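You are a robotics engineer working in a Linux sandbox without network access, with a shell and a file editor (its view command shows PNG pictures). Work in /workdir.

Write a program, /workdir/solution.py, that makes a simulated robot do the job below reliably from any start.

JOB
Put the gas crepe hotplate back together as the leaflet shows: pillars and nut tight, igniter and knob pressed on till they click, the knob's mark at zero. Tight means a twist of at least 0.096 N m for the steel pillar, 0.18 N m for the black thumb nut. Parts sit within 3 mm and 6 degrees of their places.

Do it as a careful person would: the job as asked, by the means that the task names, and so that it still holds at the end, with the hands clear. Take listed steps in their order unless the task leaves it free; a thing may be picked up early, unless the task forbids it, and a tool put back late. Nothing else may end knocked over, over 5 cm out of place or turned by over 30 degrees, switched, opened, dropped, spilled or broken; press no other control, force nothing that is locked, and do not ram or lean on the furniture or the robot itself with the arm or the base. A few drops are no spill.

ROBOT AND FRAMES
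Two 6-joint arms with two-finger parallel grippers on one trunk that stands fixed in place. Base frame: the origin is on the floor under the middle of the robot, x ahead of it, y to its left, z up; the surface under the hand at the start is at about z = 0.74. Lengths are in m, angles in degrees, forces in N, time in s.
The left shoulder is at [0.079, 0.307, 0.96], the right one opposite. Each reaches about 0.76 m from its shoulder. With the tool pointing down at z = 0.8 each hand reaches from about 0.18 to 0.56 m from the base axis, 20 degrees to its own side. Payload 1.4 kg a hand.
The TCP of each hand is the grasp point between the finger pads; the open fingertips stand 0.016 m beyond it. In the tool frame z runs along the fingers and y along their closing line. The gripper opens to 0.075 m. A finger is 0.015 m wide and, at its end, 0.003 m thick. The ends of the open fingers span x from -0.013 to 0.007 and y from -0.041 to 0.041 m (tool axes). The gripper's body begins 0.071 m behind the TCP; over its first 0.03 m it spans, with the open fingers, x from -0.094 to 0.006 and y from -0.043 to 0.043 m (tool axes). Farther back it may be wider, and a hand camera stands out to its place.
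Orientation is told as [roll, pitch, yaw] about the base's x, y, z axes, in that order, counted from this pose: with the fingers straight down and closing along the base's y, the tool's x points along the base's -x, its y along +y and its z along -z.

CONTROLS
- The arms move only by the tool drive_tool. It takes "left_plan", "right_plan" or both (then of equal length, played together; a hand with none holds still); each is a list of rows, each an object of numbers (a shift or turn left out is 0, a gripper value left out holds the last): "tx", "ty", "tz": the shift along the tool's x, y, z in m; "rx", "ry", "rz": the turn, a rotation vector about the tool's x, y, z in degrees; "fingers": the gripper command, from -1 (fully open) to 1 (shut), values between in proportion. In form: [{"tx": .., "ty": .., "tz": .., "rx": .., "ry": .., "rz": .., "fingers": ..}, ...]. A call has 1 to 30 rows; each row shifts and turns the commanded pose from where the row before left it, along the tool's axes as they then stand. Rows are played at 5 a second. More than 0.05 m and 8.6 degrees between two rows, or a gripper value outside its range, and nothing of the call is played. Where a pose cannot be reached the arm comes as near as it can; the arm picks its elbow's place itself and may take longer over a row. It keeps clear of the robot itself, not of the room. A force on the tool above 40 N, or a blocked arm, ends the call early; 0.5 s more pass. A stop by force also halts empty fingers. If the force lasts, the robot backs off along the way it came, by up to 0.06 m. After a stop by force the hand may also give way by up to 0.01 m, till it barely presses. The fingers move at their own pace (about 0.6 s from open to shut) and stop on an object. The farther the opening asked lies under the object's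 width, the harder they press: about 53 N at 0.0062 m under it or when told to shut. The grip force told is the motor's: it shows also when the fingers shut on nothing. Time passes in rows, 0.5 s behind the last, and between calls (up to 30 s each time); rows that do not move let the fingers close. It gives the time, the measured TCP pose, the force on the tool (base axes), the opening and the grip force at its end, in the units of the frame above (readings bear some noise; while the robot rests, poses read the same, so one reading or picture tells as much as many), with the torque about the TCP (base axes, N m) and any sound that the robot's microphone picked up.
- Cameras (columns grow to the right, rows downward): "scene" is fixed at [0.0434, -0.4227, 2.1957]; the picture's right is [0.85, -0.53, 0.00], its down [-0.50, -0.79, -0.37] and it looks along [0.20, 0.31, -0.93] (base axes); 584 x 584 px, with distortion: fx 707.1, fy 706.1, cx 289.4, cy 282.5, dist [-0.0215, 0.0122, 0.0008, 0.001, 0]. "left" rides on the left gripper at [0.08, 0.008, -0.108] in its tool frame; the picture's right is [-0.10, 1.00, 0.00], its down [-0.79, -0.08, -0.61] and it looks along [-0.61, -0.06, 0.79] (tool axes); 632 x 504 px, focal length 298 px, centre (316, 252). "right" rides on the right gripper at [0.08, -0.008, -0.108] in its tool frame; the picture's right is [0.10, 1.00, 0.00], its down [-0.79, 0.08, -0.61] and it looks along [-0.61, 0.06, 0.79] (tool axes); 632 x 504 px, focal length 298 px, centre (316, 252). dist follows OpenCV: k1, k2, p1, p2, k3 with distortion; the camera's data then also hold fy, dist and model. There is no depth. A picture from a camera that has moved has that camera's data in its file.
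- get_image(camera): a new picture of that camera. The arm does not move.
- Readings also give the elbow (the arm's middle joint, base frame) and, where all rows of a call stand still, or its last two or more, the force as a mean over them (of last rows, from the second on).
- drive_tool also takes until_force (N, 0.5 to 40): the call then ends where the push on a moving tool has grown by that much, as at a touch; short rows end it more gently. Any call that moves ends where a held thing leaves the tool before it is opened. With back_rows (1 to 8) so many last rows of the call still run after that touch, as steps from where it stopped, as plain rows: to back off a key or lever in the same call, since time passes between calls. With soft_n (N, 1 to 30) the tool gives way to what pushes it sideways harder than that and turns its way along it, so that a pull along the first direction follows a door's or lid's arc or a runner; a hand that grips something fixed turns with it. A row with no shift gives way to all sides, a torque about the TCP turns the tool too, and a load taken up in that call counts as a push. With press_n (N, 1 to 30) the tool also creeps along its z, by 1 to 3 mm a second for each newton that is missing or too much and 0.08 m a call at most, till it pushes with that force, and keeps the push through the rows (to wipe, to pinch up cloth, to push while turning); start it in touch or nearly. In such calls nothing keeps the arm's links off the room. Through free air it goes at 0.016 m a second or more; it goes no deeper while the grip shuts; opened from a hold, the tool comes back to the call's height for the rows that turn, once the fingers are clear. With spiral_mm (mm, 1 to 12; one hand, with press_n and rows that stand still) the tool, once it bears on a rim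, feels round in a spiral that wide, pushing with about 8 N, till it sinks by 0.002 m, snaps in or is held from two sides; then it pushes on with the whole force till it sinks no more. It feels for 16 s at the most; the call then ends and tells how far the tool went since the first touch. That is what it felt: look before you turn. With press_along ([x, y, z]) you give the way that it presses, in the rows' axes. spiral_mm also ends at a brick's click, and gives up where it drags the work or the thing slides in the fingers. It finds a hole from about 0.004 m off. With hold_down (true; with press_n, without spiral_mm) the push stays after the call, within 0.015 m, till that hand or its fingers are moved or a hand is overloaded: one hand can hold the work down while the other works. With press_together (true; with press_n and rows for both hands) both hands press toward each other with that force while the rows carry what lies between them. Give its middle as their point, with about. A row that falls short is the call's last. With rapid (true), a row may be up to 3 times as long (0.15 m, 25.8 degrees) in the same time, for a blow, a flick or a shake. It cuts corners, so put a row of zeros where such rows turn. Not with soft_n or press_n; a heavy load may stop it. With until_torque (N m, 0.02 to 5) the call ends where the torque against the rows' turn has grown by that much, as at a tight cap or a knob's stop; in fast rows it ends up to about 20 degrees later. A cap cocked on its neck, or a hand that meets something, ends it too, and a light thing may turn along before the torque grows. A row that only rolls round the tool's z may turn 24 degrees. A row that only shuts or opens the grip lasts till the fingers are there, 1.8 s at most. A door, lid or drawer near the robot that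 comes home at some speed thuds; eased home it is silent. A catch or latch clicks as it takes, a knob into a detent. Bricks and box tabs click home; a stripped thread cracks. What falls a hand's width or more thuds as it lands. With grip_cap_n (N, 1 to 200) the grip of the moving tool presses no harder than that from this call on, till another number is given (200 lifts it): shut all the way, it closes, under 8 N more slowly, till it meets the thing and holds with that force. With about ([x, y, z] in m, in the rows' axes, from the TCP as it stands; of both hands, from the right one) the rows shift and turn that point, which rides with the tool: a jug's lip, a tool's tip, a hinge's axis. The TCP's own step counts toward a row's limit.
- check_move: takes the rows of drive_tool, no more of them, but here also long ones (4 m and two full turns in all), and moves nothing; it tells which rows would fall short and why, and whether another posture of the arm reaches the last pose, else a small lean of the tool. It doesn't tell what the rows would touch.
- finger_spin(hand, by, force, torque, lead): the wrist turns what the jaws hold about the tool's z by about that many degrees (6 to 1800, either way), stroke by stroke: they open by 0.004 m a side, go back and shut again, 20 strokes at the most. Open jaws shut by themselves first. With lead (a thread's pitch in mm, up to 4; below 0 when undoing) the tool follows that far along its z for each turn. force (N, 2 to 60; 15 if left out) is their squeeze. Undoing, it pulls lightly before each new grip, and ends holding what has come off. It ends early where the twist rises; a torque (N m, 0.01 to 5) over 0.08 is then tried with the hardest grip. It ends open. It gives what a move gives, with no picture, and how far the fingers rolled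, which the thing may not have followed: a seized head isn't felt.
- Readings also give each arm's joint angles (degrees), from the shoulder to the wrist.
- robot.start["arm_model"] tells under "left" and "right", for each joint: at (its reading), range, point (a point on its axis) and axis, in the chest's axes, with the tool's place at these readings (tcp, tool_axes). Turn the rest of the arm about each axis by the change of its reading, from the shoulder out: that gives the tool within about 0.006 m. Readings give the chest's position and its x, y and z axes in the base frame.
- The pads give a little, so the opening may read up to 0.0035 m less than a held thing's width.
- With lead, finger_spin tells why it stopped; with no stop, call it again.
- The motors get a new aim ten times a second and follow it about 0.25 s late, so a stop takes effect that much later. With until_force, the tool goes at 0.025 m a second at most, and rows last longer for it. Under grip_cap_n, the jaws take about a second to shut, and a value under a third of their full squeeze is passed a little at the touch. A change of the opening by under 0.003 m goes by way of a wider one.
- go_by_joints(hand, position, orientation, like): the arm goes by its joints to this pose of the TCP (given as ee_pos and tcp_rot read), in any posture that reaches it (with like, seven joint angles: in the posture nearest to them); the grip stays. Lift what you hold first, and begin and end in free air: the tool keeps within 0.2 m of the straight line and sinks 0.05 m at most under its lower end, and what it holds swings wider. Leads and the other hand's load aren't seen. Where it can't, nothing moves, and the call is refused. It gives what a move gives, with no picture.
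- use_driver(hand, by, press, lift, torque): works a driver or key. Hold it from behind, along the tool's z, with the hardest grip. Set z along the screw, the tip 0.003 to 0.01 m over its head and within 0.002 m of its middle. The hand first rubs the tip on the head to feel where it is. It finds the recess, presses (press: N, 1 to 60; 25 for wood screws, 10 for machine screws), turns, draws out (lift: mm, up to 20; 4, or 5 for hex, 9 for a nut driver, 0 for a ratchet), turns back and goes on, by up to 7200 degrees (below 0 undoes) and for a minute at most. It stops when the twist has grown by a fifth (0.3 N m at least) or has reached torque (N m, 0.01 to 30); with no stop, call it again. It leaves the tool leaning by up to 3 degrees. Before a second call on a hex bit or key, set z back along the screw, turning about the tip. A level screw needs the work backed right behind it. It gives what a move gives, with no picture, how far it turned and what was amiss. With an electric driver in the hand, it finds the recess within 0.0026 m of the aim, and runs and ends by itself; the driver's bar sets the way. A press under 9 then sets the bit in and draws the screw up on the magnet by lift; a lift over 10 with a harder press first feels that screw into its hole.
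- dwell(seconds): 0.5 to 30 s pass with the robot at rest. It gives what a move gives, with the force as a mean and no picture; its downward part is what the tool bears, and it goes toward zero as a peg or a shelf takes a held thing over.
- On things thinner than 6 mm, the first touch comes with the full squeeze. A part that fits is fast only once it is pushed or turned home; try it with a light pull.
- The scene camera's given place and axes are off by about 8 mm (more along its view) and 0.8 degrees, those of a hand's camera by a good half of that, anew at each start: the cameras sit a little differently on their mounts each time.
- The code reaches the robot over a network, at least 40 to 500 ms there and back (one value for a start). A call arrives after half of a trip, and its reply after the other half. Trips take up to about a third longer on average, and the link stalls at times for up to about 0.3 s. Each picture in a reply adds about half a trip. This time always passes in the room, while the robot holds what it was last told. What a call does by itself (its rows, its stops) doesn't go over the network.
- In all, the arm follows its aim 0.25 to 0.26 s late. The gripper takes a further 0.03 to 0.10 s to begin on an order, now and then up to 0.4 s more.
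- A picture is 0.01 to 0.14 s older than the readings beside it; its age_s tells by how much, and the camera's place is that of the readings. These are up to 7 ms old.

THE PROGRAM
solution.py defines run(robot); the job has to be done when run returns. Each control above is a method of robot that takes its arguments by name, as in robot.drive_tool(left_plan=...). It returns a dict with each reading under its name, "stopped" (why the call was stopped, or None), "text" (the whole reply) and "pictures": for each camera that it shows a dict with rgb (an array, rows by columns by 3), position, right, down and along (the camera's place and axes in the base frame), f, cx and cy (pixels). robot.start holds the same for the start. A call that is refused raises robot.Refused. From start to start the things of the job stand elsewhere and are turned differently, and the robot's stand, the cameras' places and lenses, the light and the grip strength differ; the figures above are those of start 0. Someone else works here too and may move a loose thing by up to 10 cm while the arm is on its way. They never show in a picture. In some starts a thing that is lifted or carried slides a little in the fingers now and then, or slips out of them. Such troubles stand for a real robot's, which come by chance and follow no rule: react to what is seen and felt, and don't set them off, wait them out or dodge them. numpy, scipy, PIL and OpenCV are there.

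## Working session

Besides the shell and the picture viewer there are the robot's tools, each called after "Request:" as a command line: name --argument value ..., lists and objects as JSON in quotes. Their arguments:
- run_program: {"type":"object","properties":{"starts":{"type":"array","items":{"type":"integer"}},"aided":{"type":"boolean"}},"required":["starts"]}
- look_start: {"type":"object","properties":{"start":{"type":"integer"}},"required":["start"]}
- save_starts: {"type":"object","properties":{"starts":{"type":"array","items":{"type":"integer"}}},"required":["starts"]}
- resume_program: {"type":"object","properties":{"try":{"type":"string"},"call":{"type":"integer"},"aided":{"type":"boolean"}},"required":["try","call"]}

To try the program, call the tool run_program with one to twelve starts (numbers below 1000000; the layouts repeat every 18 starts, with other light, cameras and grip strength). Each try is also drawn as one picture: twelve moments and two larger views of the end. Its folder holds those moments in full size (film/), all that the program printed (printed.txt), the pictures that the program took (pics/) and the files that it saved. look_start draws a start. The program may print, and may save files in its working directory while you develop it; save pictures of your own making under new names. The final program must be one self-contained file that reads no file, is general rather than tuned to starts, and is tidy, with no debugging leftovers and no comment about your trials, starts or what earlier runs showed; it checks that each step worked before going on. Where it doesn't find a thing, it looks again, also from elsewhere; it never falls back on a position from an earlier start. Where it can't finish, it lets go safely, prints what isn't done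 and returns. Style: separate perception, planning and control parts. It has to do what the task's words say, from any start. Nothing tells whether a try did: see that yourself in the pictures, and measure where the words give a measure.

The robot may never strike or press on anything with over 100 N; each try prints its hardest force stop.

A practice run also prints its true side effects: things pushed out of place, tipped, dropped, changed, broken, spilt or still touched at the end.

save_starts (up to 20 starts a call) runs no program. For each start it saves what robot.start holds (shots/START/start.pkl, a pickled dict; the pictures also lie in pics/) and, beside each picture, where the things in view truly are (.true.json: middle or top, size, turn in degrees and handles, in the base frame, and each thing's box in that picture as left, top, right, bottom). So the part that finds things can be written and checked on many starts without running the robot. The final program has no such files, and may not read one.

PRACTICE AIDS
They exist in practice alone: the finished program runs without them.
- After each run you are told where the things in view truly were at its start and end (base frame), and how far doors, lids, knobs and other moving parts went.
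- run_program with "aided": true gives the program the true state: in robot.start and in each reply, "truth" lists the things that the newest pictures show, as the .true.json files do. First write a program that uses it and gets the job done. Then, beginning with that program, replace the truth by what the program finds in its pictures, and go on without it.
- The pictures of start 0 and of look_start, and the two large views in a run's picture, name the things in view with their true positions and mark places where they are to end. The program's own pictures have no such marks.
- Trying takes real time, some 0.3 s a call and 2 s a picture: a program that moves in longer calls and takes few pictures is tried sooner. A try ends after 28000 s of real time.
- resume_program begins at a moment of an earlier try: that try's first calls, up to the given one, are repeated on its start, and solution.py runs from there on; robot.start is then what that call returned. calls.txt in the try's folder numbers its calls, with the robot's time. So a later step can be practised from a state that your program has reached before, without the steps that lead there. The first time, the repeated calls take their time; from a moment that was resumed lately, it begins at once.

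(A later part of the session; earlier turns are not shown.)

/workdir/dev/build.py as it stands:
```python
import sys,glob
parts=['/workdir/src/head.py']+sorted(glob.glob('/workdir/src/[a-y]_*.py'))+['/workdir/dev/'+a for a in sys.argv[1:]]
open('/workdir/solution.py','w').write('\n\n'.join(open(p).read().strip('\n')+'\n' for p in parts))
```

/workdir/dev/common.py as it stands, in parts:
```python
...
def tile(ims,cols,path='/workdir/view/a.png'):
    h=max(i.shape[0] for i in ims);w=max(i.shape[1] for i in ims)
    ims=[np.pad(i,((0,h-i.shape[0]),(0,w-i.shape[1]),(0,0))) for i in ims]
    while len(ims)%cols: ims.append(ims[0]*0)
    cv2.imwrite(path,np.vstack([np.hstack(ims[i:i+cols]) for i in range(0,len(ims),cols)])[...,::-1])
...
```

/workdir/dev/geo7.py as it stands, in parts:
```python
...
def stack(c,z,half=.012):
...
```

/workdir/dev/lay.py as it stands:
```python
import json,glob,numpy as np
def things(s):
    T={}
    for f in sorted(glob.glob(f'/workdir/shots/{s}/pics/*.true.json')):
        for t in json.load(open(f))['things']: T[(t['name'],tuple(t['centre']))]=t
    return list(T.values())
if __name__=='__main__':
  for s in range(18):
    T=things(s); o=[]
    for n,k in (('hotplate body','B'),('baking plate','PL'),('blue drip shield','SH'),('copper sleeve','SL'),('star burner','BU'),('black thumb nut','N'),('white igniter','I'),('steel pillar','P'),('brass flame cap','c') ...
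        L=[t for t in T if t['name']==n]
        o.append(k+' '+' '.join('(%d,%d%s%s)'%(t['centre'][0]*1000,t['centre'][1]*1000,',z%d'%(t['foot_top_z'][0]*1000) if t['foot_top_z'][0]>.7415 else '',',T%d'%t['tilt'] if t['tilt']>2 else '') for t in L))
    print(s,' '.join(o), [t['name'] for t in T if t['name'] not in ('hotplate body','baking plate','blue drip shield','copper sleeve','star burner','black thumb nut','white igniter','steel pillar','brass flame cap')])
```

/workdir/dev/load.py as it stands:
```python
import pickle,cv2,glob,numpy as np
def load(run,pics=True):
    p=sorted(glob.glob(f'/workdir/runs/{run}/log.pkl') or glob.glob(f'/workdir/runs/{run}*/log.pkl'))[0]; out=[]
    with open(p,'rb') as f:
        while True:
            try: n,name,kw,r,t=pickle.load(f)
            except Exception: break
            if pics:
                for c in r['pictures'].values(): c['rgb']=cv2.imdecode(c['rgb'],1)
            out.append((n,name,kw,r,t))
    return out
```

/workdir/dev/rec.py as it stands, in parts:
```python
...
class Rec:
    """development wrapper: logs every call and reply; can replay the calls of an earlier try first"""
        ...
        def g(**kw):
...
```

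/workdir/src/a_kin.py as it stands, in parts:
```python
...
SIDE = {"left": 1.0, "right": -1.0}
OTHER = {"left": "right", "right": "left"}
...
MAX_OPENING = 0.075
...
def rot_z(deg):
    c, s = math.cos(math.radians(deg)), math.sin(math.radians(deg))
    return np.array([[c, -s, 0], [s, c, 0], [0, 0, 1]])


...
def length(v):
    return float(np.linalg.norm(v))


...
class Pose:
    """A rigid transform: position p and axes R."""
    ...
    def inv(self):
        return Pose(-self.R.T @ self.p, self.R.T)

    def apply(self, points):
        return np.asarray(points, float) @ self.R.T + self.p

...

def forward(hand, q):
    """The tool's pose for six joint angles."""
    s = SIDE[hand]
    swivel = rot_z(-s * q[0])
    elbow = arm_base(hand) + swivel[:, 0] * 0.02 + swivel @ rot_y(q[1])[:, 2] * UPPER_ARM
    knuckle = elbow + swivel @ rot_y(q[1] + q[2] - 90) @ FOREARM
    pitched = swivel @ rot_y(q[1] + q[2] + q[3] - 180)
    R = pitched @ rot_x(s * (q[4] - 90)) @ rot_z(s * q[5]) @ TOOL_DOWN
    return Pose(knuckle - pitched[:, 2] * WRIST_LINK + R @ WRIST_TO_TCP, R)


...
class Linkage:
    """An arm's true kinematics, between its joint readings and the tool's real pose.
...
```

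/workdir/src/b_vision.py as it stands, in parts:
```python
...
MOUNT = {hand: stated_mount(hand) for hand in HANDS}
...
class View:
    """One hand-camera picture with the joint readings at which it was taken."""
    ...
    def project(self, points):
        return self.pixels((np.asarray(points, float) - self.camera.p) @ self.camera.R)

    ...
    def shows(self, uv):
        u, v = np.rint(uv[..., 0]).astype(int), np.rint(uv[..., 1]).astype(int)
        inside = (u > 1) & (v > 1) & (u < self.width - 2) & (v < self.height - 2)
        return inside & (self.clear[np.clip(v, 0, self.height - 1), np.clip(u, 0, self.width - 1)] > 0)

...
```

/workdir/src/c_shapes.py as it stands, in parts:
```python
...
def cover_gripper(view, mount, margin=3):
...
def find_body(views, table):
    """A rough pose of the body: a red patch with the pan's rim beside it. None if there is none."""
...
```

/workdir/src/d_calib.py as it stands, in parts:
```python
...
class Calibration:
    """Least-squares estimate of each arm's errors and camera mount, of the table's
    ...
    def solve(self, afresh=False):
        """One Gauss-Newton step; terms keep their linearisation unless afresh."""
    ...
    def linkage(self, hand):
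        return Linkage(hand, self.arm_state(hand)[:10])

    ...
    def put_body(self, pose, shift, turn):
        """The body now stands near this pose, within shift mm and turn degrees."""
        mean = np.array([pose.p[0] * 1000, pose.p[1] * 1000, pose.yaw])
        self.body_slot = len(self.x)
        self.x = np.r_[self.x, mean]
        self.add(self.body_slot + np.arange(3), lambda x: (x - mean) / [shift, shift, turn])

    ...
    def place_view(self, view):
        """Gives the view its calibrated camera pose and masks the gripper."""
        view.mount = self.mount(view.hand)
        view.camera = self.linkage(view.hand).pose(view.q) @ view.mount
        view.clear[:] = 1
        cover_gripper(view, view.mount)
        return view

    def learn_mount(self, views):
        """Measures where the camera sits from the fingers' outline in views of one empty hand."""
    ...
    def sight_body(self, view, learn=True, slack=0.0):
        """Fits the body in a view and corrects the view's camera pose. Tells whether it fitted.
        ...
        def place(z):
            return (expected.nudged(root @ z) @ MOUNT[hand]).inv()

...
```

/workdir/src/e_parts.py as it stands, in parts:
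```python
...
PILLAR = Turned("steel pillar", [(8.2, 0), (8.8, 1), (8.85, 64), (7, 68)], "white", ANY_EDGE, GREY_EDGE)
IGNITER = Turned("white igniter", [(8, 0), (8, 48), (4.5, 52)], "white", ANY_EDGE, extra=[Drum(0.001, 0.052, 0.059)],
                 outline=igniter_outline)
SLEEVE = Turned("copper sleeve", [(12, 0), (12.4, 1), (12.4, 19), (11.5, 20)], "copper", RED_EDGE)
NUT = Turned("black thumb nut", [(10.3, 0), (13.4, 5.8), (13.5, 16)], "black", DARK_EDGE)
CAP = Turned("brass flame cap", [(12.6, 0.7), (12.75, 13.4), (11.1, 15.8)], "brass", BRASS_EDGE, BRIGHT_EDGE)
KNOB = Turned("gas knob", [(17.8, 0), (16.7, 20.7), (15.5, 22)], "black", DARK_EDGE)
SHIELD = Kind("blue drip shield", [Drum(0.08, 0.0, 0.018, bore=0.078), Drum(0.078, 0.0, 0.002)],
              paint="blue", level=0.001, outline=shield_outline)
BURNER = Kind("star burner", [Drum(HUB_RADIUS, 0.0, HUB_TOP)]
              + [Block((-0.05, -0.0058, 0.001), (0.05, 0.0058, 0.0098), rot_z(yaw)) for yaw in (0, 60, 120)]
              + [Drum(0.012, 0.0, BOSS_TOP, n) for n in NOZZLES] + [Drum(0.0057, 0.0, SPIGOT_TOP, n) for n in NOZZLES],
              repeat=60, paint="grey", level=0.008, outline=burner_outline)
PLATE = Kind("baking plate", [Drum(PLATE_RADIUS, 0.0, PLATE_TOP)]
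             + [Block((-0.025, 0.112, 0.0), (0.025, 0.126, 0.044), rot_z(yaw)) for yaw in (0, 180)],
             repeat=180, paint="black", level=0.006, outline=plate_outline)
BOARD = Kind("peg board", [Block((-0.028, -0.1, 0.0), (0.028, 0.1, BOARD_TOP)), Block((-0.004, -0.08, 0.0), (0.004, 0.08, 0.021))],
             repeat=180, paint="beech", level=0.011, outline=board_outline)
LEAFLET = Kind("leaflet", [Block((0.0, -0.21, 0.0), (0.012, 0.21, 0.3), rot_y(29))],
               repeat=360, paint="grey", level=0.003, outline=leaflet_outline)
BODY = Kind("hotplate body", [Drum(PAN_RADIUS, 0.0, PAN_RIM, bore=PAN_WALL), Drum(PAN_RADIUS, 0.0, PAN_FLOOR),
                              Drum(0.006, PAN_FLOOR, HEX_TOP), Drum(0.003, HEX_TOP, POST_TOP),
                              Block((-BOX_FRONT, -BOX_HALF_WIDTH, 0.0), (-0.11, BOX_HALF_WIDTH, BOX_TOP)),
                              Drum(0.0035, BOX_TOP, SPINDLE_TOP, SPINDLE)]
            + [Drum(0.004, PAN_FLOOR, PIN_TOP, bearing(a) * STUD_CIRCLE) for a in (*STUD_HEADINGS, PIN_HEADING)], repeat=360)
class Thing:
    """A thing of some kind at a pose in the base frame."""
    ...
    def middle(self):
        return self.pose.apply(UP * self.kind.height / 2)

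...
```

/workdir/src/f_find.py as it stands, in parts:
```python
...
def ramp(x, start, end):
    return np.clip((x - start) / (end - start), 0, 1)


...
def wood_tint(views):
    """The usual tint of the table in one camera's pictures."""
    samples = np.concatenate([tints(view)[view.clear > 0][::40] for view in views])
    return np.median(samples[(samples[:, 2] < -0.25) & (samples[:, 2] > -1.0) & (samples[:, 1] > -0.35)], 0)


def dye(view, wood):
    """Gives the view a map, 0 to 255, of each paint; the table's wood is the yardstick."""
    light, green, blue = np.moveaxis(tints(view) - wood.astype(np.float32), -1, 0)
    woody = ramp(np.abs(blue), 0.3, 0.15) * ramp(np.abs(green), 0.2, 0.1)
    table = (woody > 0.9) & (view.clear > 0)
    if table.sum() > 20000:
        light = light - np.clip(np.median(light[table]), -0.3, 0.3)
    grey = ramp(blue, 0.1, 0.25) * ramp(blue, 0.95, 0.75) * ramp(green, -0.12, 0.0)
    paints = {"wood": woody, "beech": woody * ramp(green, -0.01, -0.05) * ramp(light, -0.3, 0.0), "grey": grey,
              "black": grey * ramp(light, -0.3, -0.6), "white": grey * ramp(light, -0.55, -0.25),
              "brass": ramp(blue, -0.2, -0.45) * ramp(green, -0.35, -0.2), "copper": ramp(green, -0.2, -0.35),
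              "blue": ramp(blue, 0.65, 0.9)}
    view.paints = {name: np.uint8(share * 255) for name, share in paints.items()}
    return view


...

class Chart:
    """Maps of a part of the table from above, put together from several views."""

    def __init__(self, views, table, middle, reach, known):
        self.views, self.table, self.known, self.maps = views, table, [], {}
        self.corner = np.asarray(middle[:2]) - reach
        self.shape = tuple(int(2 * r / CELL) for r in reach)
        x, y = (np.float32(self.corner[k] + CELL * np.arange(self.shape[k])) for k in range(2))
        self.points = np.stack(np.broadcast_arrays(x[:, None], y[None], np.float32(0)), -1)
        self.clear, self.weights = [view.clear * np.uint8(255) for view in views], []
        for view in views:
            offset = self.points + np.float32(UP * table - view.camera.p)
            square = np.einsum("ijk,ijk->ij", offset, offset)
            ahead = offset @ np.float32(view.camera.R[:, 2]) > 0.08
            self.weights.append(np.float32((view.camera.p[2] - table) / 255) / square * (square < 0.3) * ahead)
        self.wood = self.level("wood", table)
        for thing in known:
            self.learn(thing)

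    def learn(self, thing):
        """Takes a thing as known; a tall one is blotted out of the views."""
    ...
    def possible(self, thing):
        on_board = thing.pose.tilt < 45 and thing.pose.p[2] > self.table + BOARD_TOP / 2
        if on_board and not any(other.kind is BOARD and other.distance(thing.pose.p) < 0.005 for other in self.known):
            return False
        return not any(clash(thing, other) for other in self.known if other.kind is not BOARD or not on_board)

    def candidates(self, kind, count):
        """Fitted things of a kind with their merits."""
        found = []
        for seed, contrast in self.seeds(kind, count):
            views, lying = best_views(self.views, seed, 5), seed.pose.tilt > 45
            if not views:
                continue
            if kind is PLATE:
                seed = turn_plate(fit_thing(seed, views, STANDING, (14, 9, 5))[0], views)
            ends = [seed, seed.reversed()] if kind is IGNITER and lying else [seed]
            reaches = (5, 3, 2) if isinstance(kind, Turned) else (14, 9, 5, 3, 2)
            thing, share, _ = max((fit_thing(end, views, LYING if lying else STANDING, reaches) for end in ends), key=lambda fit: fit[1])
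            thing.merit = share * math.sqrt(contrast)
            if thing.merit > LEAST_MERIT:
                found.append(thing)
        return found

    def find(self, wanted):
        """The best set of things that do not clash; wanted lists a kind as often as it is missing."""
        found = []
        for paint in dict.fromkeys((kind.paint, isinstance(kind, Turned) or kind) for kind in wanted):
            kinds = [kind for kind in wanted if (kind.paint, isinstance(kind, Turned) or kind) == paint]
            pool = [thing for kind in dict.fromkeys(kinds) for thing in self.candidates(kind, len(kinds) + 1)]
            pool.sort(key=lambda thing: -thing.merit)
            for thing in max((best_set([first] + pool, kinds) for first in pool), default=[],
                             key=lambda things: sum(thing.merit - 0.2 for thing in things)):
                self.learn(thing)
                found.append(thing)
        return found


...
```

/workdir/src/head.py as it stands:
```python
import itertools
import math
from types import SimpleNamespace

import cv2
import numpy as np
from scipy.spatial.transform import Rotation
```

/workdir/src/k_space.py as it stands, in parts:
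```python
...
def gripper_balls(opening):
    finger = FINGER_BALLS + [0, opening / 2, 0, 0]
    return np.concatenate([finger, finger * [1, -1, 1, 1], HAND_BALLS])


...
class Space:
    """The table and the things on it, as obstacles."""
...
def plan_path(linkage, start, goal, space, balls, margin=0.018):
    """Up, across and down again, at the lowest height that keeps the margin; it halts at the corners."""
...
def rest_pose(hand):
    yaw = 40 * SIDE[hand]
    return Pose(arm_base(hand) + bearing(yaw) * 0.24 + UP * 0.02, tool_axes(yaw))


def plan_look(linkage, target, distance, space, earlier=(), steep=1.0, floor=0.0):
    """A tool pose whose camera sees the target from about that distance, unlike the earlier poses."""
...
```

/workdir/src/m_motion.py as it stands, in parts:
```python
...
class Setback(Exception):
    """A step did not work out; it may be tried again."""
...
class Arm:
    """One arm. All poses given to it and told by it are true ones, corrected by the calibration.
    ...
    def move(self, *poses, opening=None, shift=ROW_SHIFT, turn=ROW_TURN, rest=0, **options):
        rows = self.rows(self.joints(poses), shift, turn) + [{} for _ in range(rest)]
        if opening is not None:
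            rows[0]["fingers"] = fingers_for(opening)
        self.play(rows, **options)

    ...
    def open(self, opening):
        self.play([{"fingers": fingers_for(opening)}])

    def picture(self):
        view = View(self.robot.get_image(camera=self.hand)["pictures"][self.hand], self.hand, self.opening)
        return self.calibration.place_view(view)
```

View /workdir/view/a.png

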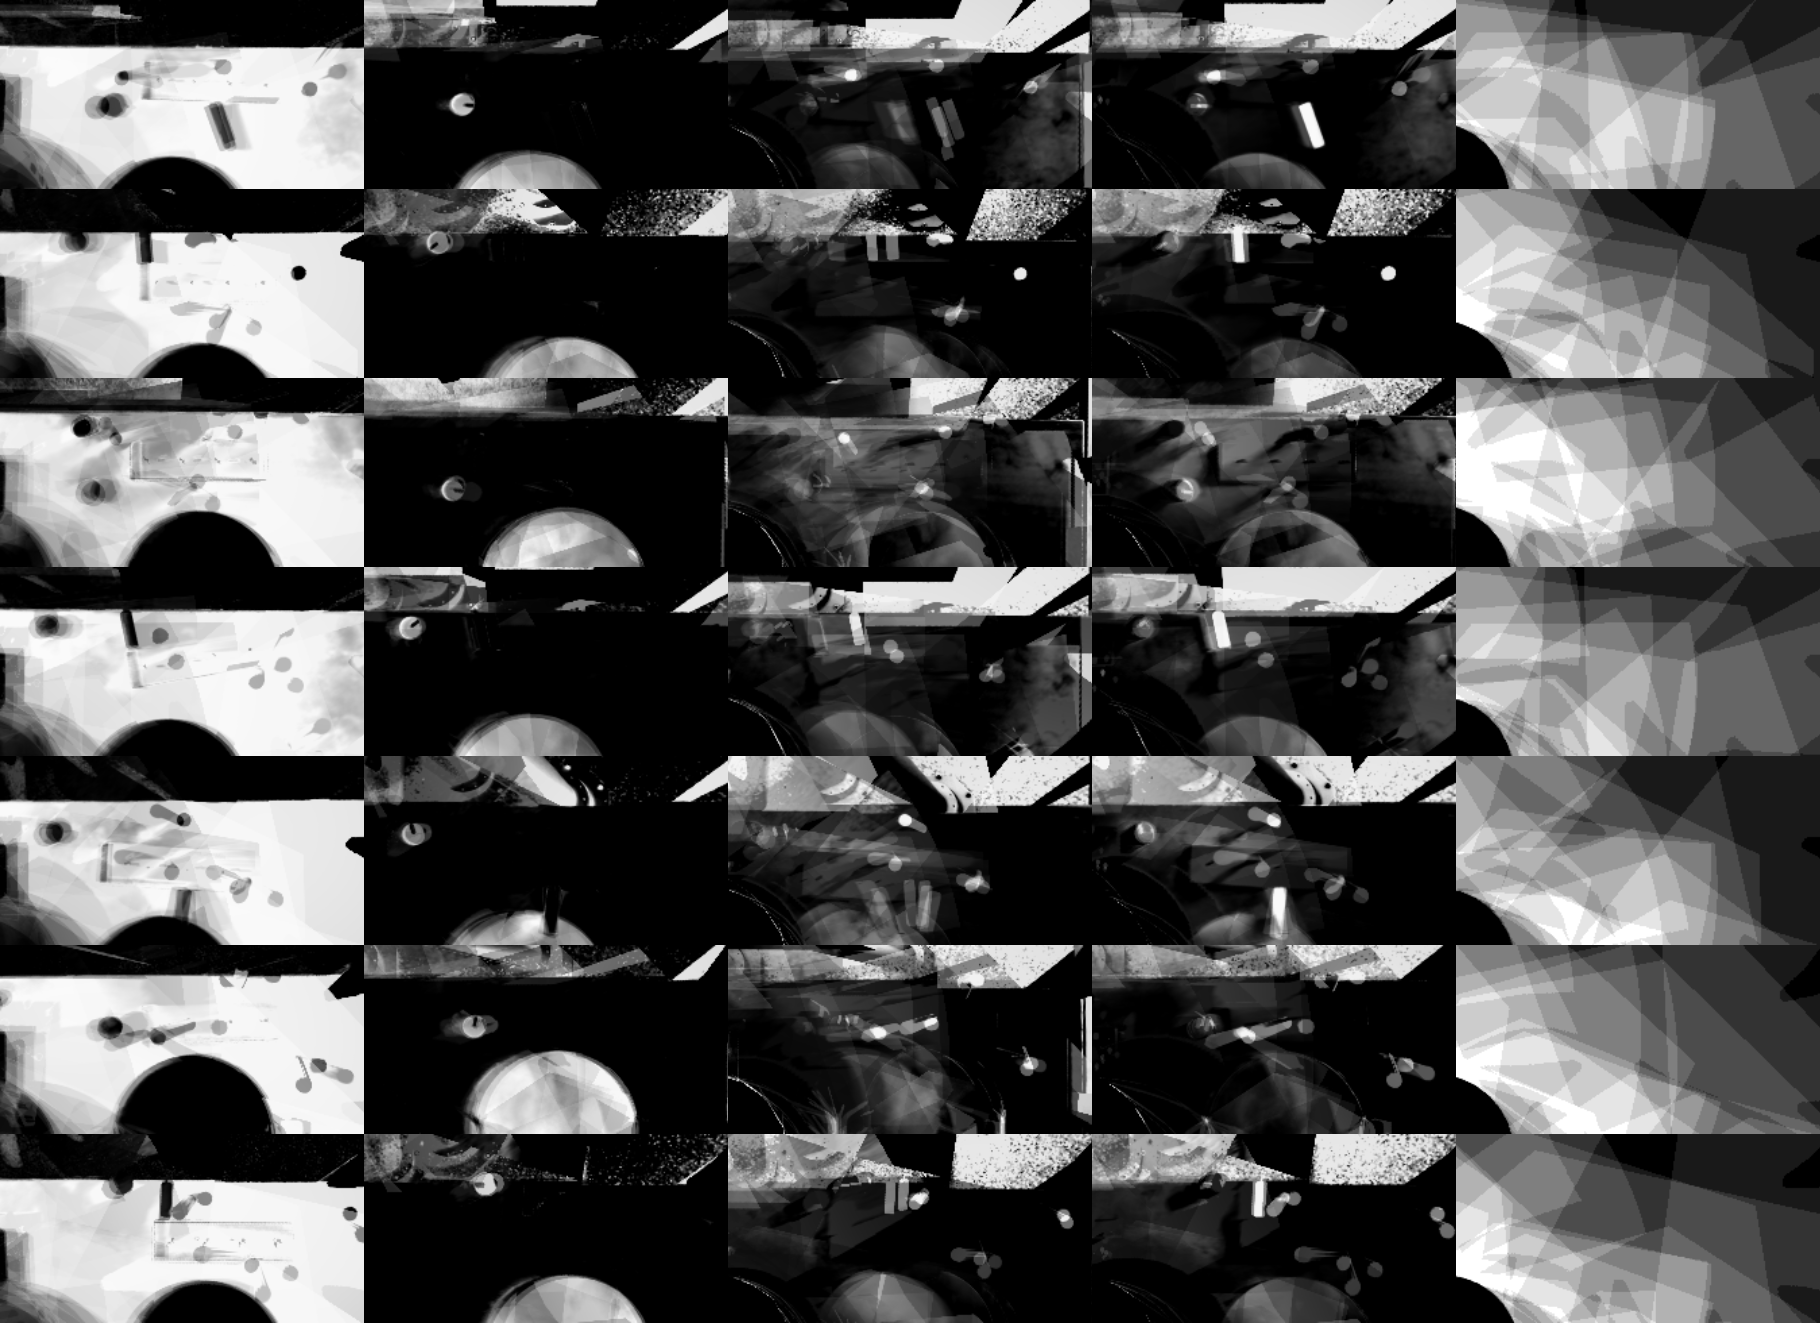

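```bash
cd /workdir; python3 - <<'E'
p='src/f_find.py'; s=open(p).read()
s=s.replace('"black": grey * ramp(light, -0.3, -0.6)','"black": grey * ramp(light, -0.15, -0.5)')
s=s.replace('''    def __init__(self, views, table, middle, reach, known):
        self.views, self.table, self.known, self.maps = views, table, [], {}
''','''    def __init__(self, views, table, middle, reach, known, border=None):
        self.views, self.table, self.known, self.maps = views, table, [], {}
''')
s=s.replace('''        for thing in known:
            self.learn(thing)

''','''        self.border = self.table_border() if border is None else border
        for thing in known:
            self.learn(thing)

    def table_border(self):
        """The outline of the largest stretch of wood."""
        wood = cv2.morphologyEx(np.uint8(self.wood > 0.5), cv2.MORPH_OPEN, np.ones((15, 15), np.uint8))
        _, labels, stats, _ = cv2.connectedComponentsWithStats(wood)
        return cv2.convexHull(self.points[labels == 1 + np.argmax(stats[1:, cv2.CC_STAT_AREA])][:, :2].copy())

''')
s=s.replace('''        on_board = thing.pose.tilt < 45''','''        if depth_within(self.border, thing.middle) < -0.004:
            return False
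        on_board = thing.pose.tilt < 45''')
s=s.replace('''class Chart:''','''def depth_within(border, point):
    return cv2.pointPolygonTest(border, (float(point[0]), float(point[1])), True)


class Chart:''')
s=s.replace("thing.merit = share * math.sqrt(contrast)","thing.merit = share * math.sqrt(contrast) * min(1.0, 0.4 + 0.2 * len(views))")
s=s.replace("self.candidates(kind, len(kinds) + 1)]","self.candidates(kind, len(kinds) + 2)]")
open(p,'w').write(s)
E
cat > src/p_bench.py <<'E'
# ======================================================================================
# Control: the work bench, its calibration and the survey of the table
# ======================================================================================

# Points that the survey looks at, in the body's frame; y is counted toward the looking hand's side.
SURVEY = [(-0.2, 0.06), (-0.21, 0.2), (-0.23, 0.33), (-0.23, 0.46), (-0.17, 0.52), (-0.13, 0.42), (-0.14, 0.28),
          (0.04, 0.46), (0.2, 0.36), (0.1, 0.24), (0.2, 0.1)]
INVENTORY = [LEAFLET, PLATE, SHIELD, BURNER, BOARD, SLEEVE, KNOB, NUT, IGNITER] + [PILLAR] * 3 + [CAP] * 6
SURE_MERIT = 0.4


class Bench:
    """The robot with all that it knows of the table."""

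    def __init__(self, robot):
        self.robot, self.calibration = robot, Calibration()
        self.arms = {hand: Arm(robot, hand, self.calibration) for hand in HANDS}
        self.things, self.wood, self.border, self.busy = [], {}, None, None

    @property
    def table(self):
        return self.calibration.table

    @property
    def space(self):
        known = self.calibration.body_slot is not None
        return Space(self.table, self.things + ([Thing(BODY, self.calibration.body)] if known else []))

    def take_arm(self, hand):
        """The arm to work with; the other one goes to rest first."""
        if self.busy != hand:
            self.busy = hand
            self.travel(self.arms[OTHER[hand]], rest_pose(OTHER[hand]))
        return self.arms[hand]

    def travel(self, arm, goal, **options):
        arm.move(*plan_path(arm.linkage, arm.pose, goal, self.space, gripper_balls(arm.opening)), **options)

    def look_at(self, hand, target, distance, earlier=None, **wishes):
        """A picture of the target, from another side than the earlier poses, to which it adds its own."""
        earlier = [] if earlier is None else earlier
        pose = plan_look(self.calibration.linkage(hand), target, distance, self.space, earlier, **wishes)
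        if pose is None:
            return None
        arm = self.take_arm(hand)
        self.travel(arm, pose, opening=MAX_OPENING, rest=1)
        earlier.append(pose)
        return arm.picture()

    def spot_body(self):
        views = [self.calibration.place_view(View(self.robot.start["pictures"][hand], hand, self.arms[hand].opening))
                 for hand in HANDS if hand in self.robot.start["pictures"]]
        for x, y in ((0.45, 0.05), (0.45, -0.1), (0.6, 0.2), (0.6, -0.2), (0.35, 0.3), (0.35, -0.3), (0.65, 0.0)):
            body = find_body(views, self.table)
            if body is not None:
                return body
            view = self.look_at("left" if y > 0 else "right", np.array([x, y, self.table]), 0.36, floor=0.18)
            views = [view] if view else []
        raise Setback("the hotplate's body was not found")

    def calibrate(self, hand, rough):
        """Views of the body from several sides tell the arm's errors and the body's place."""
        calibration, poses, views, fitted = self.calibration, [], [], 0
        for _ in range(3):
            fresh = [self.look_at(hand, rough.apply([-0.03, 0.0, 0.05]), 0.24, poses, steep=0.3, floor=0.15)
                     for _ in range(2 if views else 5)]
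            fresh = [view for view in fresh if view]
            if not views:
                calibration.learn_mount(fresh)
            if calibration.body_slot is None:
                calibration.put_body(find_body(fresh[:2], self.table) or rough, 15, 6)
            for view in fresh:
                fitted += calibration.sight_body(calibration.place_view(view))
                calibration.solve(afresh=True)
            views += fresh
            if fitted >= 4:
                return views
        raise Setback(f"the {hand} camera could not be matched with the hotplate's body")

    def sweep(self, hand, shift=0.0):
        """Pictures of this hand's half of the table."""
        poses = []
        targets = [self.calibration.body.apply([x + shift, (y - shift) * SIDE[hand], 0.0]) for x, y in SURVEY]
        views = [self.look_at(hand, target, 0.28, poses, steep=2.0, floor=0.15) for target in targets]
        return [view for view in views if view]

    def chart(self, views, middle, reach, known):
        for view in views:
            dye(self.calibration.place_view(view), self.wood[view.hand])
        return Chart(views, self.table, middle, np.array(reach), [Thing(BODY, self.calibration.body), *known], self.border)

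    def survey(self):
        """Calibrates both arms and finds all things; it looks again at what is doubtful or missing."""
        rough, views = self.spot_body(), []
        for hand in HANDS:
            fresh = self.calibrate(hand, rough)
            rough = self.calibration.body
            fresh += self.sweep(hand)
            self.wood[hand] = wood_tint(fresh)
            views += fresh
        for shift in (0.04, -0.03, None):
            chart = self.chart(views, rough.p, (0.36, 0.66), [])
            self.things, self.border = chart.find(INVENTORY), chart.border
            doubtful = [thing for thing in self.things if thing.merit < SURE_MERIT and isinstance(thing.kind, Turned)]
            if shift is None or (len(self.things) == len(INVENTORY) and not doubtful):
                return
            for thing in sorted(doubtful, key=lambda thing: thing.middle[1]):
                views += self.close_views(thing.middle, 2)
            if len(self.things) < len(INVENTORY):
                views += [view for hand in HANDS for view in self.sweep(hand, shift)]

    def close_views(self, point, count, distance=0.22):
        hand, poses = nearest_hand(point), []
        return [view for view in (self.look_at(hand, point, distance, poses, floor=0.1) for _ in range(count)) if view]
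E
python3 - <<'E'
p='/workdir/src/a_kin.py'; s=open(p).read()
s=s.replace('''def forward(hand, q):''','''def nearest_hand(point):
    return "left" if point[1] > 0 else "right"


def forward(hand, q):''')
open(p,'w').write(s)
E
cat > dev/exD.py <<'E'
def run(robot):
    robot=Rec(robot); B=Bench(robot)
    B.survey()
    b=B.calibration.body
    pickle.dump((b.p,b.R,[(t.kind.name,t.pose.p,t.pose.R,t.merit) for t in B.things],B.border,B.calibration.x),open('found.pkl','wb'))
    print(len(B.things),robot.n,'%.2f'%min(t.merit for t in B.things))
E
cat > dev/p13.py <<'E'
from common import *
from lay import things
# coverage of the survey
ims=[]
for s in (0,1,2,5,12,13):
    tb=[t for t in things(s) if t['name']=='hotplate body'][0]; b=Pose([tb['centre'][0]+.02,tb['centre'][1],.74],rot_z(tb['yaw']+90))
    X,Y=np.meshgrid(np.arange(-.27,.33,.004),np.arange(-.62,.62,.004),indexing='ij'); P=b.apply(np.stack([X,Y,0*X+.03],-1)); cov=0*X
    for h in HANDS:
        L=Linkage(h,np.zeros(10)); poses=[]
        for x,y in SURVEY:
            p=plan_look(L,b.apply([x,y*SIDE[h],0]),.28,Space(.74,[Thing(BODY,b)]),poses,steep=2,floor=.15)
            if p is None: print('none',s,h,x,y); continue
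            poses.append(p); c=p@MOUNT[h]
            v=View(dict(rgb=np.zeros((504,632,3)),f=298,cx=316,cy=252,right=c.R[:,0],down=c.R[:,1],along=c.R[:,2],position=c.p),h,.075); cover_gripper(v,MOUNT[h])
            d=np.linalg.norm(P-c.p,axis=-1); cov+=v.shows(v.project(P))*(d<.42)*((P-c.p)@c.R[:,2]>.05)
    ims.append(cv2.applyColorMap(np.uint8(np.clip(cov,0,6)*42),cv2.COLORMAP_JET)[...,::-1])
tile(ims,3)
E
cd dev; python3 p13.py
```

```text
(no output)
```

View /workdir/view/a.png

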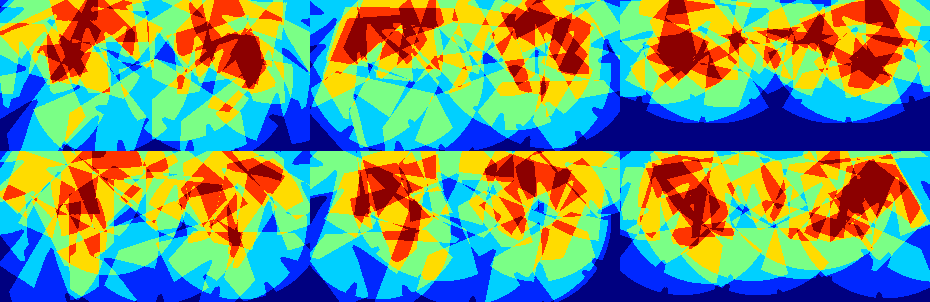

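```bash
cd /workdir; python3 dev/build.py rec.py exD.py; python3 -c "import ast;ast.parse(open('solution.py').read())"
```

```text
(no output)
```

Request:
run_program --starts '[55,58,60,64,65,71]' --aided true

```text
start 55: the program ran to its end; ended at 122 s after 66 calls; force stops 0; side effects: none; picture: runs/016_start55/film.png
truly, at the start (base frame, m): hotplate body middle [0.425, 0.175, 0.787], turned -90.0 degrees; blue drip shield middle [0.49, -0.07, 0.749], turned -94.0 degrees; copper sleeve middle [0.684, -0.225, 0.75], turned -142.0 degrees; star burner middle [0.386, -0.28, 0.751], turned -160.0 degrees; brass flame cap middle [0.228, 0.061, 0.748], turned 123.0 degrees; brass flame cap middle [0.357, 0.021, 0.748], turned -142.0 degrees; brass flame cap middle [0.335, -0.163, 0.748], turned 95.0 degrees; brass flame cap middle [0.207, 0.005, 0.748], turned -65.0 degrees; brass flame cap middle [0.336, -0.08, 0.748], turned -179.0 degrees; brass flame cap middle [0.295, -0.027, 0.748], turned 7.0 degrees; baking plate middle [0.486, 0.461, 0.762], turned -90.0 degrees; steel pillar middle [0.289, 0.638, 0.774], turned 165.0 degrees; steel pillar middle [0.217, 0.522, 0.774], turned 101.0 degrees; steel pillar middle [0.257, 0.505, 0.786], turned -70.0 degrees; white igniter middle [0.337, 0.483, 0.769], turned 72.0 degrees; black thumb nut middle [0.699, 0.031, 0.748], turned 82.0 degrees
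truly, at the end (base frame, m): hotplate body middle [0.425, 0.175, 0.787], turned -90.0 degrees; blue drip shield middle [0.49, -0.07, 0.749], turned -94.0 degrees; copper sleeve middle [0.684, -0.225, 0.75], turned -142.0 degrees; star burner middle [0.386, -0.28, 0.751], turned -160.0 degrees; brass flame cap middle [0.228, 0.061, 0.748], turned 123.0 degrees; brass flame cap middle [0.357, 0.021, 0.748], turned -142.0 degrees; brass flame cap middle [0.335, -0.163, 0.748], turned 95.0 degrees; brass flame cap middle [0.207, 0.005, 0.748], turned -65.0 degrees; brass flame cap middle [0.336, -0.08, 0.748], turned -179.0 degrees; brass flame cap middle [0.295, -0.027, 0.748], turned 7.0 degrees; baking plate middle [0.486, 0.461, 0.762], turned -90.0 degrees; steel pillar middle [0.289, 0.638, 0.774], turned 165.0 degrees; steel pillar middle [0.217, 0.522, 0.774], turned 101.0 degrees; steel pillar middle [0.257, 0.505, 0.786], turned -70.0 degrees; white igniter middle [0.337, 0.483, 0.769], turned 72.0 degrees; black thumb nut middle [0.699, 0.031, 0.748], turned 82.0 degrees
18 66 0.29

start 58: the program ran to its end; ended at 157 s after 70 calls; force stops 0; side effects: none; picture: runs/016_start58/film.png
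truly, at the start (base frame, m): hotplate body middle [0.475, -0.025, 0.787], turned -90.0 degrees; blue drip shield middle [0.545, -0.26, 0.749], turned -90.0 degrees; copper sleeve middle [0.642, -0.504, 0.75], turned -8.0 degrees; star burner middle [0.393, -0.474, 0.751], turned -117.0 degrees; brass flame cap middle [0.394, -0.348, 0.748], turned -107.0 degrees; brass flame cap middle [0.263, 0.042, 0.748], turned 84.0 degrees; brass flame cap middle [0.375, -0.197, 0.748], turned 2.0 degrees; brass flame cap middle [0.755, -0.172, 0.748], turned -24.0 degrees; brass flame cap middle [0.684, -0.074, 0.748], turned 76.0 degrees; brass flame cap middle [0.331, -0.272, 0.748], turned 27.0 degrees; baking plate middle [0.514, 0.296, 0.762], turned -81.0 degrees; steel pillar middle [0.32, 0.436, 0.774], turned -28.0 degrees; steel pillar middle [0.319, 0.337, 0.786], turned -8.0 degrees; steel pillar middle [0.274, 0.304, 0.774], turned -73.0 degrees; white igniter middle [0.321, 0.175, 0.769], turned 75.0 degrees; black thumb nut middle [0.607, -0.404, 0.748], turned -17.0 degrees
truly, at the end (base frame, m): hotplate body middle [0.475, -0.025, 0.787], turned -90.0 degrees; blue drip shield middle [0.545, -0.26, 0.749], turned -90.0 degrees; copper sleeve middle [0.642, -0.504, 0.75], turned -8.0 degrees; star burner middle [0.393, -0.474, 0.751], turned -117.0 degrees; brass flame cap middle [0.394, -0.348, 0.748], turned -107.0 degrees; brass flame cap middle [0.263, 0.042, 0.748], turned 84.0 degrees; brass flame cap middle [0.375, -0.197, 0.748], turned 2.0 degrees; brass flame cap middle [0.755, -0.172, 0.748], turned -24.0 degrees; brass flame cap middle [0.684, -0.074, 0.748], turned 76.0 degrees; brass flame cap middle [0.331, -0.272, 0.748], turned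 27.0 degrees; baking plate middle [0.514, 0.296, 0.762], turned -81.0 degrees; steel pillar middle [0.319, 0.337, 0.786], turned -8.0 degrees; steel pillar middle [0.274, 0.304, 0.774], turned -73.0 degrees; white igniter middle [0.321, 0.175, 0.769], turned 75.0 degrees; black thumb nut middle [0.607, -0.404, 0.748], turned -17.0 degrees; gas knob middle [0.313, 0.124, 0.751], turned -90.0 degrees
18 70 0.31

start 60: the program ran to its end; ended at 187 s after 79 calls; force stops 0; side effects: none; picture: runs/016_start60/film.png
truly, at the start (base frame, m): hotplate body middle [0.443, 0.188, 0.787], turned -92.0 degrees; blue drip shield middle [0.482, -0.044, 0.749], turned -84.0 degrees; copper sleeve middle [0.597, -0.215, 0.75], turned -170.0 degrees; star burner middle [0.286, -0.23, 0.751], turned 35.0 degrees; brass flame cap middle [0.218, 0.135, 0.748], turned 1.0 degrees; brass flame cap middle [0.228, 0.027, 0.748], turned -139.0 degrees; brass flame cap middle [0.309, -0.072, 0.748], turned 134.0 degrees; brass flame cap middle [0.639, 0.028, 0.748], turned -88.0 degrees; brass flame cap middle [0.433, -0.276, 0.748], turned 95.0 degrees; brass flame cap middle [0.427, -0.22, 0.748], turned -71.0 degrees; baking plate middle [0.474, 0.492, 0.762], turned -82.0 degrees; steel pillar middle [0.225, 0.583, 0.774], turned 99.0 degrees; steel pillar middle [0.286, 0.555, 0.786], turned -172.0 degrees; steel pillar middle [0.211, 0.502, 0.774], turned -167.0 degrees; white igniter middle [0.291, 0.468, 0.781], turned -13.0 degrees; black thumb nut middle [0.693, -0.038, 0.748], turned 38.0 degrees
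truly, at the end (base frame, m): hotplate body middle [0.443, 0.188, 0.787], turned -92.0 degrees; blue drip shield middle [0.482, -0.044, 0.749], turned -84.0 degrees; copper sleeve middle [0.597, -0.215, 0.75], turned -170.0 degrees; star burner middle [0.286, -0.23, 0.751], turned 35.0 degrees; brass flame cap middle [0.218, 0.135, 0.748], turned 1.0 degrees; brass flame cap middle [0.228, 0.027, 0.748], turned -139.0 degrees; brass flame cap middle [0.639, 0.028, 0.748], turned -88.0 degrees; brass flame cap middle [0.433, -0.276, 0.748], turned 95.0 degrees; brass flame cap middle [0.427, -0.22, 0.748], turned -71.0 degrees; baking plate middle [0.474, 0.492, 0.762], turned -82.0 degrees; steel pillar middle [0.225, 0.583, 0.774], turned 99.0 degrees; steel pillar middle [0.286, 0.555, 0.786], turned -172.0 degrees; steel pillar middle [0.211, 0.502, 0.774], turned -167.0 degrees; white igniter middle [0.291, 0.468, 0.781], turned -13.0 degrees; black thumb nut middle [0.693, -0.038, 0.748], turned 38.0 degrees; peg board middle [0.286, 0.503, 0.75], turned -85.0 degrees
18 79 0.42

start 64: the program ran to its end; ended at 222 s after 99 calls; force stops 0; side effects: none; picture: runs/016_start64/film.png
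truly, at the start (base frame, m): hotplate body middle [0.48, 0.049, 0.787], turned -91.0 degrees; blue drip shield middle [0.535, -0.179, 0.749], turned -85.0 degrees; copper sleeve middle [0.675, -0.26, 0.75], turned 80.0 degrees; star burner middle [0.343, -0.444, 0.751], turned -102.0 degrees; brass flame cap middle [0.341, -0.138, 0.748], turned 153.0 degrees; brass flame cap middle [0.318, -0.257, 0.748], turned -19.0 degrees; brass flame cap middle [0.411, -0.212, 0.748], turned 26.0 degrees; brass flame cap middle [0.653, -0.132, 0.748], turned 5.0 degrees; brass flame cap middle [0.52, -0.439, 0.748], turned 55.0 degrees; brass flame cap middle [0.712, -0.37, 0.748], turned -29.0 degrees; baking plate middle [0.505, 0.335, 0.762], turned -84.0 degrees; steel pillar middle [0.267, 0.41, 0.774], turned -132.0 degrees; steel pillar middle [0.322, 0.385, 0.786], turned -90.0 degrees; steel pillar middle [0.267, 0.344, 0.774], turned -84.0 degrees; white igniter middle [0.291, 0.181, 0.769], turned 60.0 degrees; black thumb nut middle [0.384, -0.305, 0.748], turned -152.0 degrees
truly, at the end (base frame, m): hotplate body middle [0.48, 0.049, 0.787], turned -91.0 degrees; blue drip shield middle [0.535, -0.179, 0.749], turned -85.0 degrees; copper sleeve middle [0.675, -0.26, 0.75], turned 80.0 degrees; star burner middle [0.343, -0.444, 0.751], turned -102.0 degrees; brass flame cap middle [0.341, -0.138, 0.748], turned 153.0 degrees; brass flame cap middle [0.318, -0.257, 0.748], turned -19.0 degrees; brass flame cap middle [0.411, -0.212, 0.748], turned 26.0 degrees; brass flame cap middle [0.52, -0.439, 0.748], turned 55.0 degrees; brass flame cap middle [0.712, -0.37, 0.748], turned -29.0 degrees; baking plate middle [0.505, 0.335, 0.762], turned -84.0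 degrees; steel pillar middle [0.267, 0.41, 0.774], turned -132.0 degrees; steel pillar middle [0.322, 0.385, 0.786], turned -90.0 degrees; steel pillar middle [0.267, 0.344, 0.774], turned -84.0 degrees; white igniter middle [0.291, 0.181, 0.769], turned 60.0 degrees; black thumb nut middle [0.384, -0.305, 0.748], turned -152.0 degrees; gas knob middle [0.276, 0.112, 0.751], turned 140.0 degrees
18 99 0.35

start 65: the program ran to its end; ended at 258 s after 121 calls; force stops 0; side effects: none; picture: runs/016_start65/film.png
truly, at the start (base frame, m): hotplate body middle [0.442, 0.067, 0.787], turned -92.0 degrees; blue drip shield middle [0.589, -0.176, 0.749], turned 2.0 degrees; copper sleeve middle [0.394, -0.134, 0.75], turned -105.0 degrees; star burner middle [0.356, -0.339, 0.751], turned 167.0 degrees; brass flame cap middle [0.251, -0.097, 0.748], turned 57.0 degrees; brass flame cap middle [0.466, -0.122, 0.748], turned 22.0 degrees; brass flame cap middle [0.321, -0.102, 0.748], turned 155.0 degrees; brass flame cap middle [0.385, -0.193, 0.748], turned 67.0 degrees; brass flame cap middle [0.554, -0.343, 0.748], turned 109.0 degrees; brass flame cap middle [0.287, -0.22, 0.748], turned -161.0 degrees; baking plate middle [0.47, 0.343, 0.762], turned 94.0 degrees; steel pillar middle [0.215, 0.452, 0.774], turned -102.0 degrees; steel pillar middle [0.292, 0.419, 0.786], turned -72.0 degrees; steel pillar middle [0.278, 0.377, 0.786], turned -90.0 degrees; white igniter middle [0.302, 0.25, 0.769], turned 144.0 degrees; black thumb nut middle [0.718, -0.164, 0.748], turned 4.0 degrees
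truly, at the end (base frame, m): hotplate body middle [0.442, 0.067, 0.787], turned -92.0 degrees; blue drip shield middle [0.589, -0.176, 0.749], turned 2.0 degrees; star burner middle [0.356, -0.339, 0.751], turned 167.0 degrees; brass flame cap middle [0.385, -0.193, 0.748], turned 67.0 degrees; brass flame cap middle [0.554, -0.343, 0.748], turned 109.0 degrees; brass flame cap middle [0.287, -0.22, 0.748], turned -161.0 degrees; baking plate middle [0.47, 0.343, 0.762], turned 94.0 degrees; steel pillar middle [0.215, 0.452, 0.774], turned -102.0 degrees; steel pillar middle [0.292, 0.419, 0.786], turned -72.0 degrees; steel pillar middle [0.278, 0.377, 0.786], turned -90.0 degrees; white igniter middle [0.302, 0.25, 0.769], turned 144.0 degrees; black thumb nut middle [0.718, -0.164, 0.748], turned 4.0 degrees; gas knob middle [0.236, 0.196, 0.751], turned 96.0 degrees; peg board middle [0.278, 0.402, 0.75], turned -90.0 degrees; caramel pot middle [0.29, -0.765, 0.749], turned -90.0 degrees; rolled jam pancake middle [0.39, -0.75, 0.752], turned -95.0 degrees
18 121 0.39

start 71: the program ran to its end; ended at 116 s after 66 calls; force stops 0; side effects: none; picture: runs/016_start71/film.png
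truly, at the start (base frame, m): hotplate body middle [0.533, -0.083, 0.787], turned -87.0 degrees; blue drip shield middle [0.631, -0.343, 0.749], turned -84.0 degrees; copper sleeve middle [0.726, -0.51, 0.75], turned -148.0 degrees; star burner middle [0.439, -0.519, 0.751], turned -79.0 degrees; brass flame cap middle [0.415, -0.272, 0.748], turned 180.0 degrees; brass flame cap middle [0.347, -0.344, 0.748], turned -41.0 degrees; brass flame cap middle [0.325, -0.135, 0.748], turned -75.0 degrees; brass flame cap middle [0.512, -0.288, 0.748], turned 91.0 degrees; brass flame cap middle [0.456, -0.315, 0.748], turned 97.0 degrees; brass flame cap middle [0.431, -0.38, 0.748], turned -150.0 degrees; baking plate middle [0.573, 0.198, 0.762], turned -93.0 degrees; steel pillar middle [0.353, 0.408, 0.774], turned -161.0 degrees; steel pillar middle [0.367, 0.324, 0.786], turned -89.0 degrees; steel pillar middle [0.353, 0.29, 0.774], turned -2.0 degrees; white igniter middle [0.309, 0.196, 0.769], turned -147.0 degrees; black thumb nut middle [0.609, -0.542, 0.748], turned -137.0 degrees
truly, at the end (base frame, m): hotplate body middle [0.533, -0.083, 0.787], turned -87.0 degrees; blue drip shield middle [0.631, -0.343, 0.749], turned -84.0 degrees; copper sleeve middle [0.726, -0.51, 0.75], turned -148.0 degrees; star burner middle [0.439, -0.519, 0.751], turned -79.0 degrees; brass flame cap middle [0.415, -0.272, 0.748], turned 180.0 degrees; brass flame cap middle [0.347, -0.344, 0.748], turned -41.0 degrees; brass flame cap middle [0.325, -0.135, 0.748], turned -75.0 degrees; brass flame cap middle [0.512, -0.288, 0.748], turned 91.0 degrees; brass flame cap middle [0.456, -0.315, 0.748], turned 97.0 degrees; brass flame cap middle [0.431, -0.38, 0.748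], turned -150.0 degrees; baking plate middle [0.573, 0.198, 0.762], turned -93.0 degrees; steel pillar middle [0.353, 0.408, 0.774], turned -161.0 degrees; steel pillar middle [0.367, 0.324, 0.786], turned -89.0 degrees; steel pillar middle [0.353, 0.29, 0.774], turned -2.0 degrees; white igniter middle [0.309, 0.196, 0.769], turned -147.0 degrees; black thumb nut middle [0.609, -0.542, 0.748], turned -137.0 degrees
18 66 0.40
```

```bash
cd /workdir/dev; export OMP_NUM_THREADS=1; (python3 p6.py 36 38 39 41 43 44 > /tmp/a.txt 2>&1 &  python3 p6.py 45 48 49 50 51 52 > /tmp/b.txt 2>&1; wait); cat /tmp/a.txt /tmp/b.txt | sed -E 's/cap [0-9.]+\[[0-9]\] //g'
cat > layouts.py <<'E'
from common import *
import pickle,glob
from lay import things as shot_things
KN={k.name:k for k in set(INVENTORY)}
def layout(n):
    f=[g for g in sorted(glob.glob('/workdir/runs/01[56]_start*/found.pkl')) if int(g.split('start')[1].split('/')[0])%18==n][0]
    d=pickle.load(open(f,'rb')); return Pose(d[0],d[1]),[Thing(KN[t[0]],Pose(t[1],t[2])) for t in d[2]],d
if __name__=='__main__':
    for n in (1,4,6,10,11,17):
        b,F,d=layout(n); T=shot_things(n); tb=[t for t in T if t['name']=='hotplate body'][0]
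        Rt=rot_z(tb['yaw']+90); G=b@Pose(np.r_[tb['centre'][:2],.74]+Rt@[.0185,0,0],Rt).inv()
        print(n,' '.join('%s %.2f[%.0f]'%(f.kind.name.split()[-1][:3],t[3],1000*min([length(G.apply(u['centre'])-f.middle) for u in T if u['name']==f.kind.name],default=-.001)) for f,t in zip(F,d[2])))
E
python3 layouts.py
```

```text
36 18 lea 0.60[-1] pla 0.74[4] shi 0.58[2] bur 0.58[4] boa 0.60[-1] sle 0.56[5] nut 0.54[3] kno 0.45[-1] pil 0.66[4] pil 0.62L[6] ign 0.43[6] pil 0.37b[5] time 22
38 18 lea 0.33[-1] pla 0.66[1] shi 0.57[2] bur 0.70[2] boa 0.64[-1] sle 0.57[1] nut 0.76[2] kno 0.37[-1] ign 0.63b[1] pil 0.60b[2] pil 0.58[2] pil 0.48[1] time 25
39 18 lea 0.41[-1] pla 0.62[2] shi 0.61[3] bur 0.51[1] boa 0.60[-1] sle 0.58[1] nut 0.69[3] kno 0.41[-1] pil 0.62[3] ign 0.58L[3] pil 0.38[3] pil 0.36[3] time 27
41 18 lea 0.43[-1] pla 0.55[3] shi 0.45[1] bur 0.71[2] boa 0.39[1] sle 0.71[1] nut 0.92[1] kno 0.43[1] pil 0.48[2] pil 0.48[2] ign 0.45[2] pil 0.43[2] time 27
43 8 shi 0.34[3] bur 0.45[4] sle 0.51[1] nut 0.59[1] time 17
44 18 lea 0.37[-1] pla 0.59[3] shi 0.64[2] bur 0.62[1] boa 0.58[-1] sle 0.63[2] nut 0.72[1] kno 0.52[2] ign 0.70b[3] pil 0.54b[4] pil 0.50L[4] pil 0.46L[3] time 23
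45 18 lea 0.60[-1] pla 0.53[2] shi 0.57[2] bur 0.55[2] boa 0.41[-1] sle 0.61[3] nut 0.68[2] kno 0.49[-1] pil 0.50b[3] ign 0.47[3] pil 0.38L[5] pil 0.34[3] time 24
48 17 lea 0.57[-1] pla 0.57[2] shi 0.56[4] bur 0.40[4] boa 0.58[-1] sle 0.80[3] nut 0.63[6] kno 0.36[-1] pil 0.51[3] ign 0.46b[4] pil 0.41b[5] time 25
49 18 lea 0.35[-1] pla 0.60[3] shi 0.30[6] bur 0.37[9] boa 0.55[-1] sle 0.46[3] kno 0.61[2] nut 0.42[8] ign 0.54[2] pil 0.44[1] pil 0.44b[2] pil 0.41[3] time 26
50 18 lea 0.39[-1] pla 0.54[2] shi 0.66[1] bur 0.70[3] boa 0.71[-1] sle 0.65[0] nut 0.67[1] kno 0.60[2] ign 0.80b[3] pil 0.57[3] pil 0.39L[4] pil 0.29[2] time 28
51 18 lea 0.27[-1] pla 0.64[2] shi 0.45[4] bur 0.59[3] boa 0.40[-1] sle 0.56[1] nut 0.63[2] kno 0.36[-1] pil 0.57[1] pil 0.54b[2] ign 0.44L[4] pil 0.28[3] time 24
52 18 lea 0.37[-1] pla 0.67[3] shi 0.54[6] bur 0.75[5] boa 0.69[-1] sle 0.73[9] kno 0.55[3] nut 0.52[4] ign 0.73[3] pil 0.60b[4] pil 0.52[4] pil 0.48[3] time 25
1 lea 0.29[-1] pla 0.36[4] shi 0.53[2] bur 0.54[3] boa 0.54[-1] sle 0.52[2] kno 0.56[-1] nut 0.52[1] ign 0.69[3] pil 0.55[2] pil 0.53[3] pil 0.51[3] cap 0.75[5] cap 0.71[4] cap 0.69[4] cap 0.62[4] cap 0.56[2] cap 0.52[4]
4 lea 0.31[-1] pla 0.45[4] shi 0.57[2] bur 0.60[2] boa 0.64[-1] sle 0.50[1] nut 0.71[3] kno 0.47[-1] pil 0.51[2] pil 0.51[2] pil 0.47[2] ign 0.46[3] cap 0.78[2] cap 0.70[2] cap 0.63[2] cap 0.61[5] cap 0.46[1] cap 0.44[2]
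6 lea 0.54[-1] pla 0.64[1] shi 0.49[4] bur 0.51[6] boa 0.54[-1] sle 0.54[3] nut 0.79[3] kno 0.54[-1] ign 0.72[3] pil 0.53[3] pil 0.48[4] pil 0.43[4] cap 0.74[3] cap 0.70[4] cap 0.61[4] cap 0.56[6] cap 0.55[4] cap 0.42[6]
10 lea 0.62[-1] pla 0.61[2] shi 0.50[4] bur 0.59[5] boa 0.53[-1] sle 0.52[4] nut 0.62[4] kno 0.47[-1] ign 0.54[2] pil 0.49[4] pil 0.41[4] pil 0.35[4] cap 0.61[4] cap 0.59[4] cap 0.56[3] cap 0.51[3] cap 0.47[5] cap 0.42[1]
11 lea 0.41[-1] pla 0.49[1] shi 0.74[2] bur 0.59[5] boa 0.52[-1] sle 0.49[4] nut 0.90[3] kno 0.42[-1] ign 0.63[2] pil 0.44[3] pil 0.40[4] pil 0.39[2] cap 0.61[3] cap 0.60[3] cap 0.60[2] cap 0.55[2] cap 0.52[3] cap 0.51[2]
17 lea 0.53[-1] pla 0.53[2] shi 0.47[3] bur 0.49[4] boa 0.56[-1] sle 0.54[4] nut 0.58[-1] kno 0.45[4] pil 0.53[4] pil 0.52[4] ign 0.48[4] pil 0.40[4] cap 0.73[4] cap 0.57[2] cap 0.55[3] cap 0.49[2] cap 0.44[1] cap 0.44[3]
```

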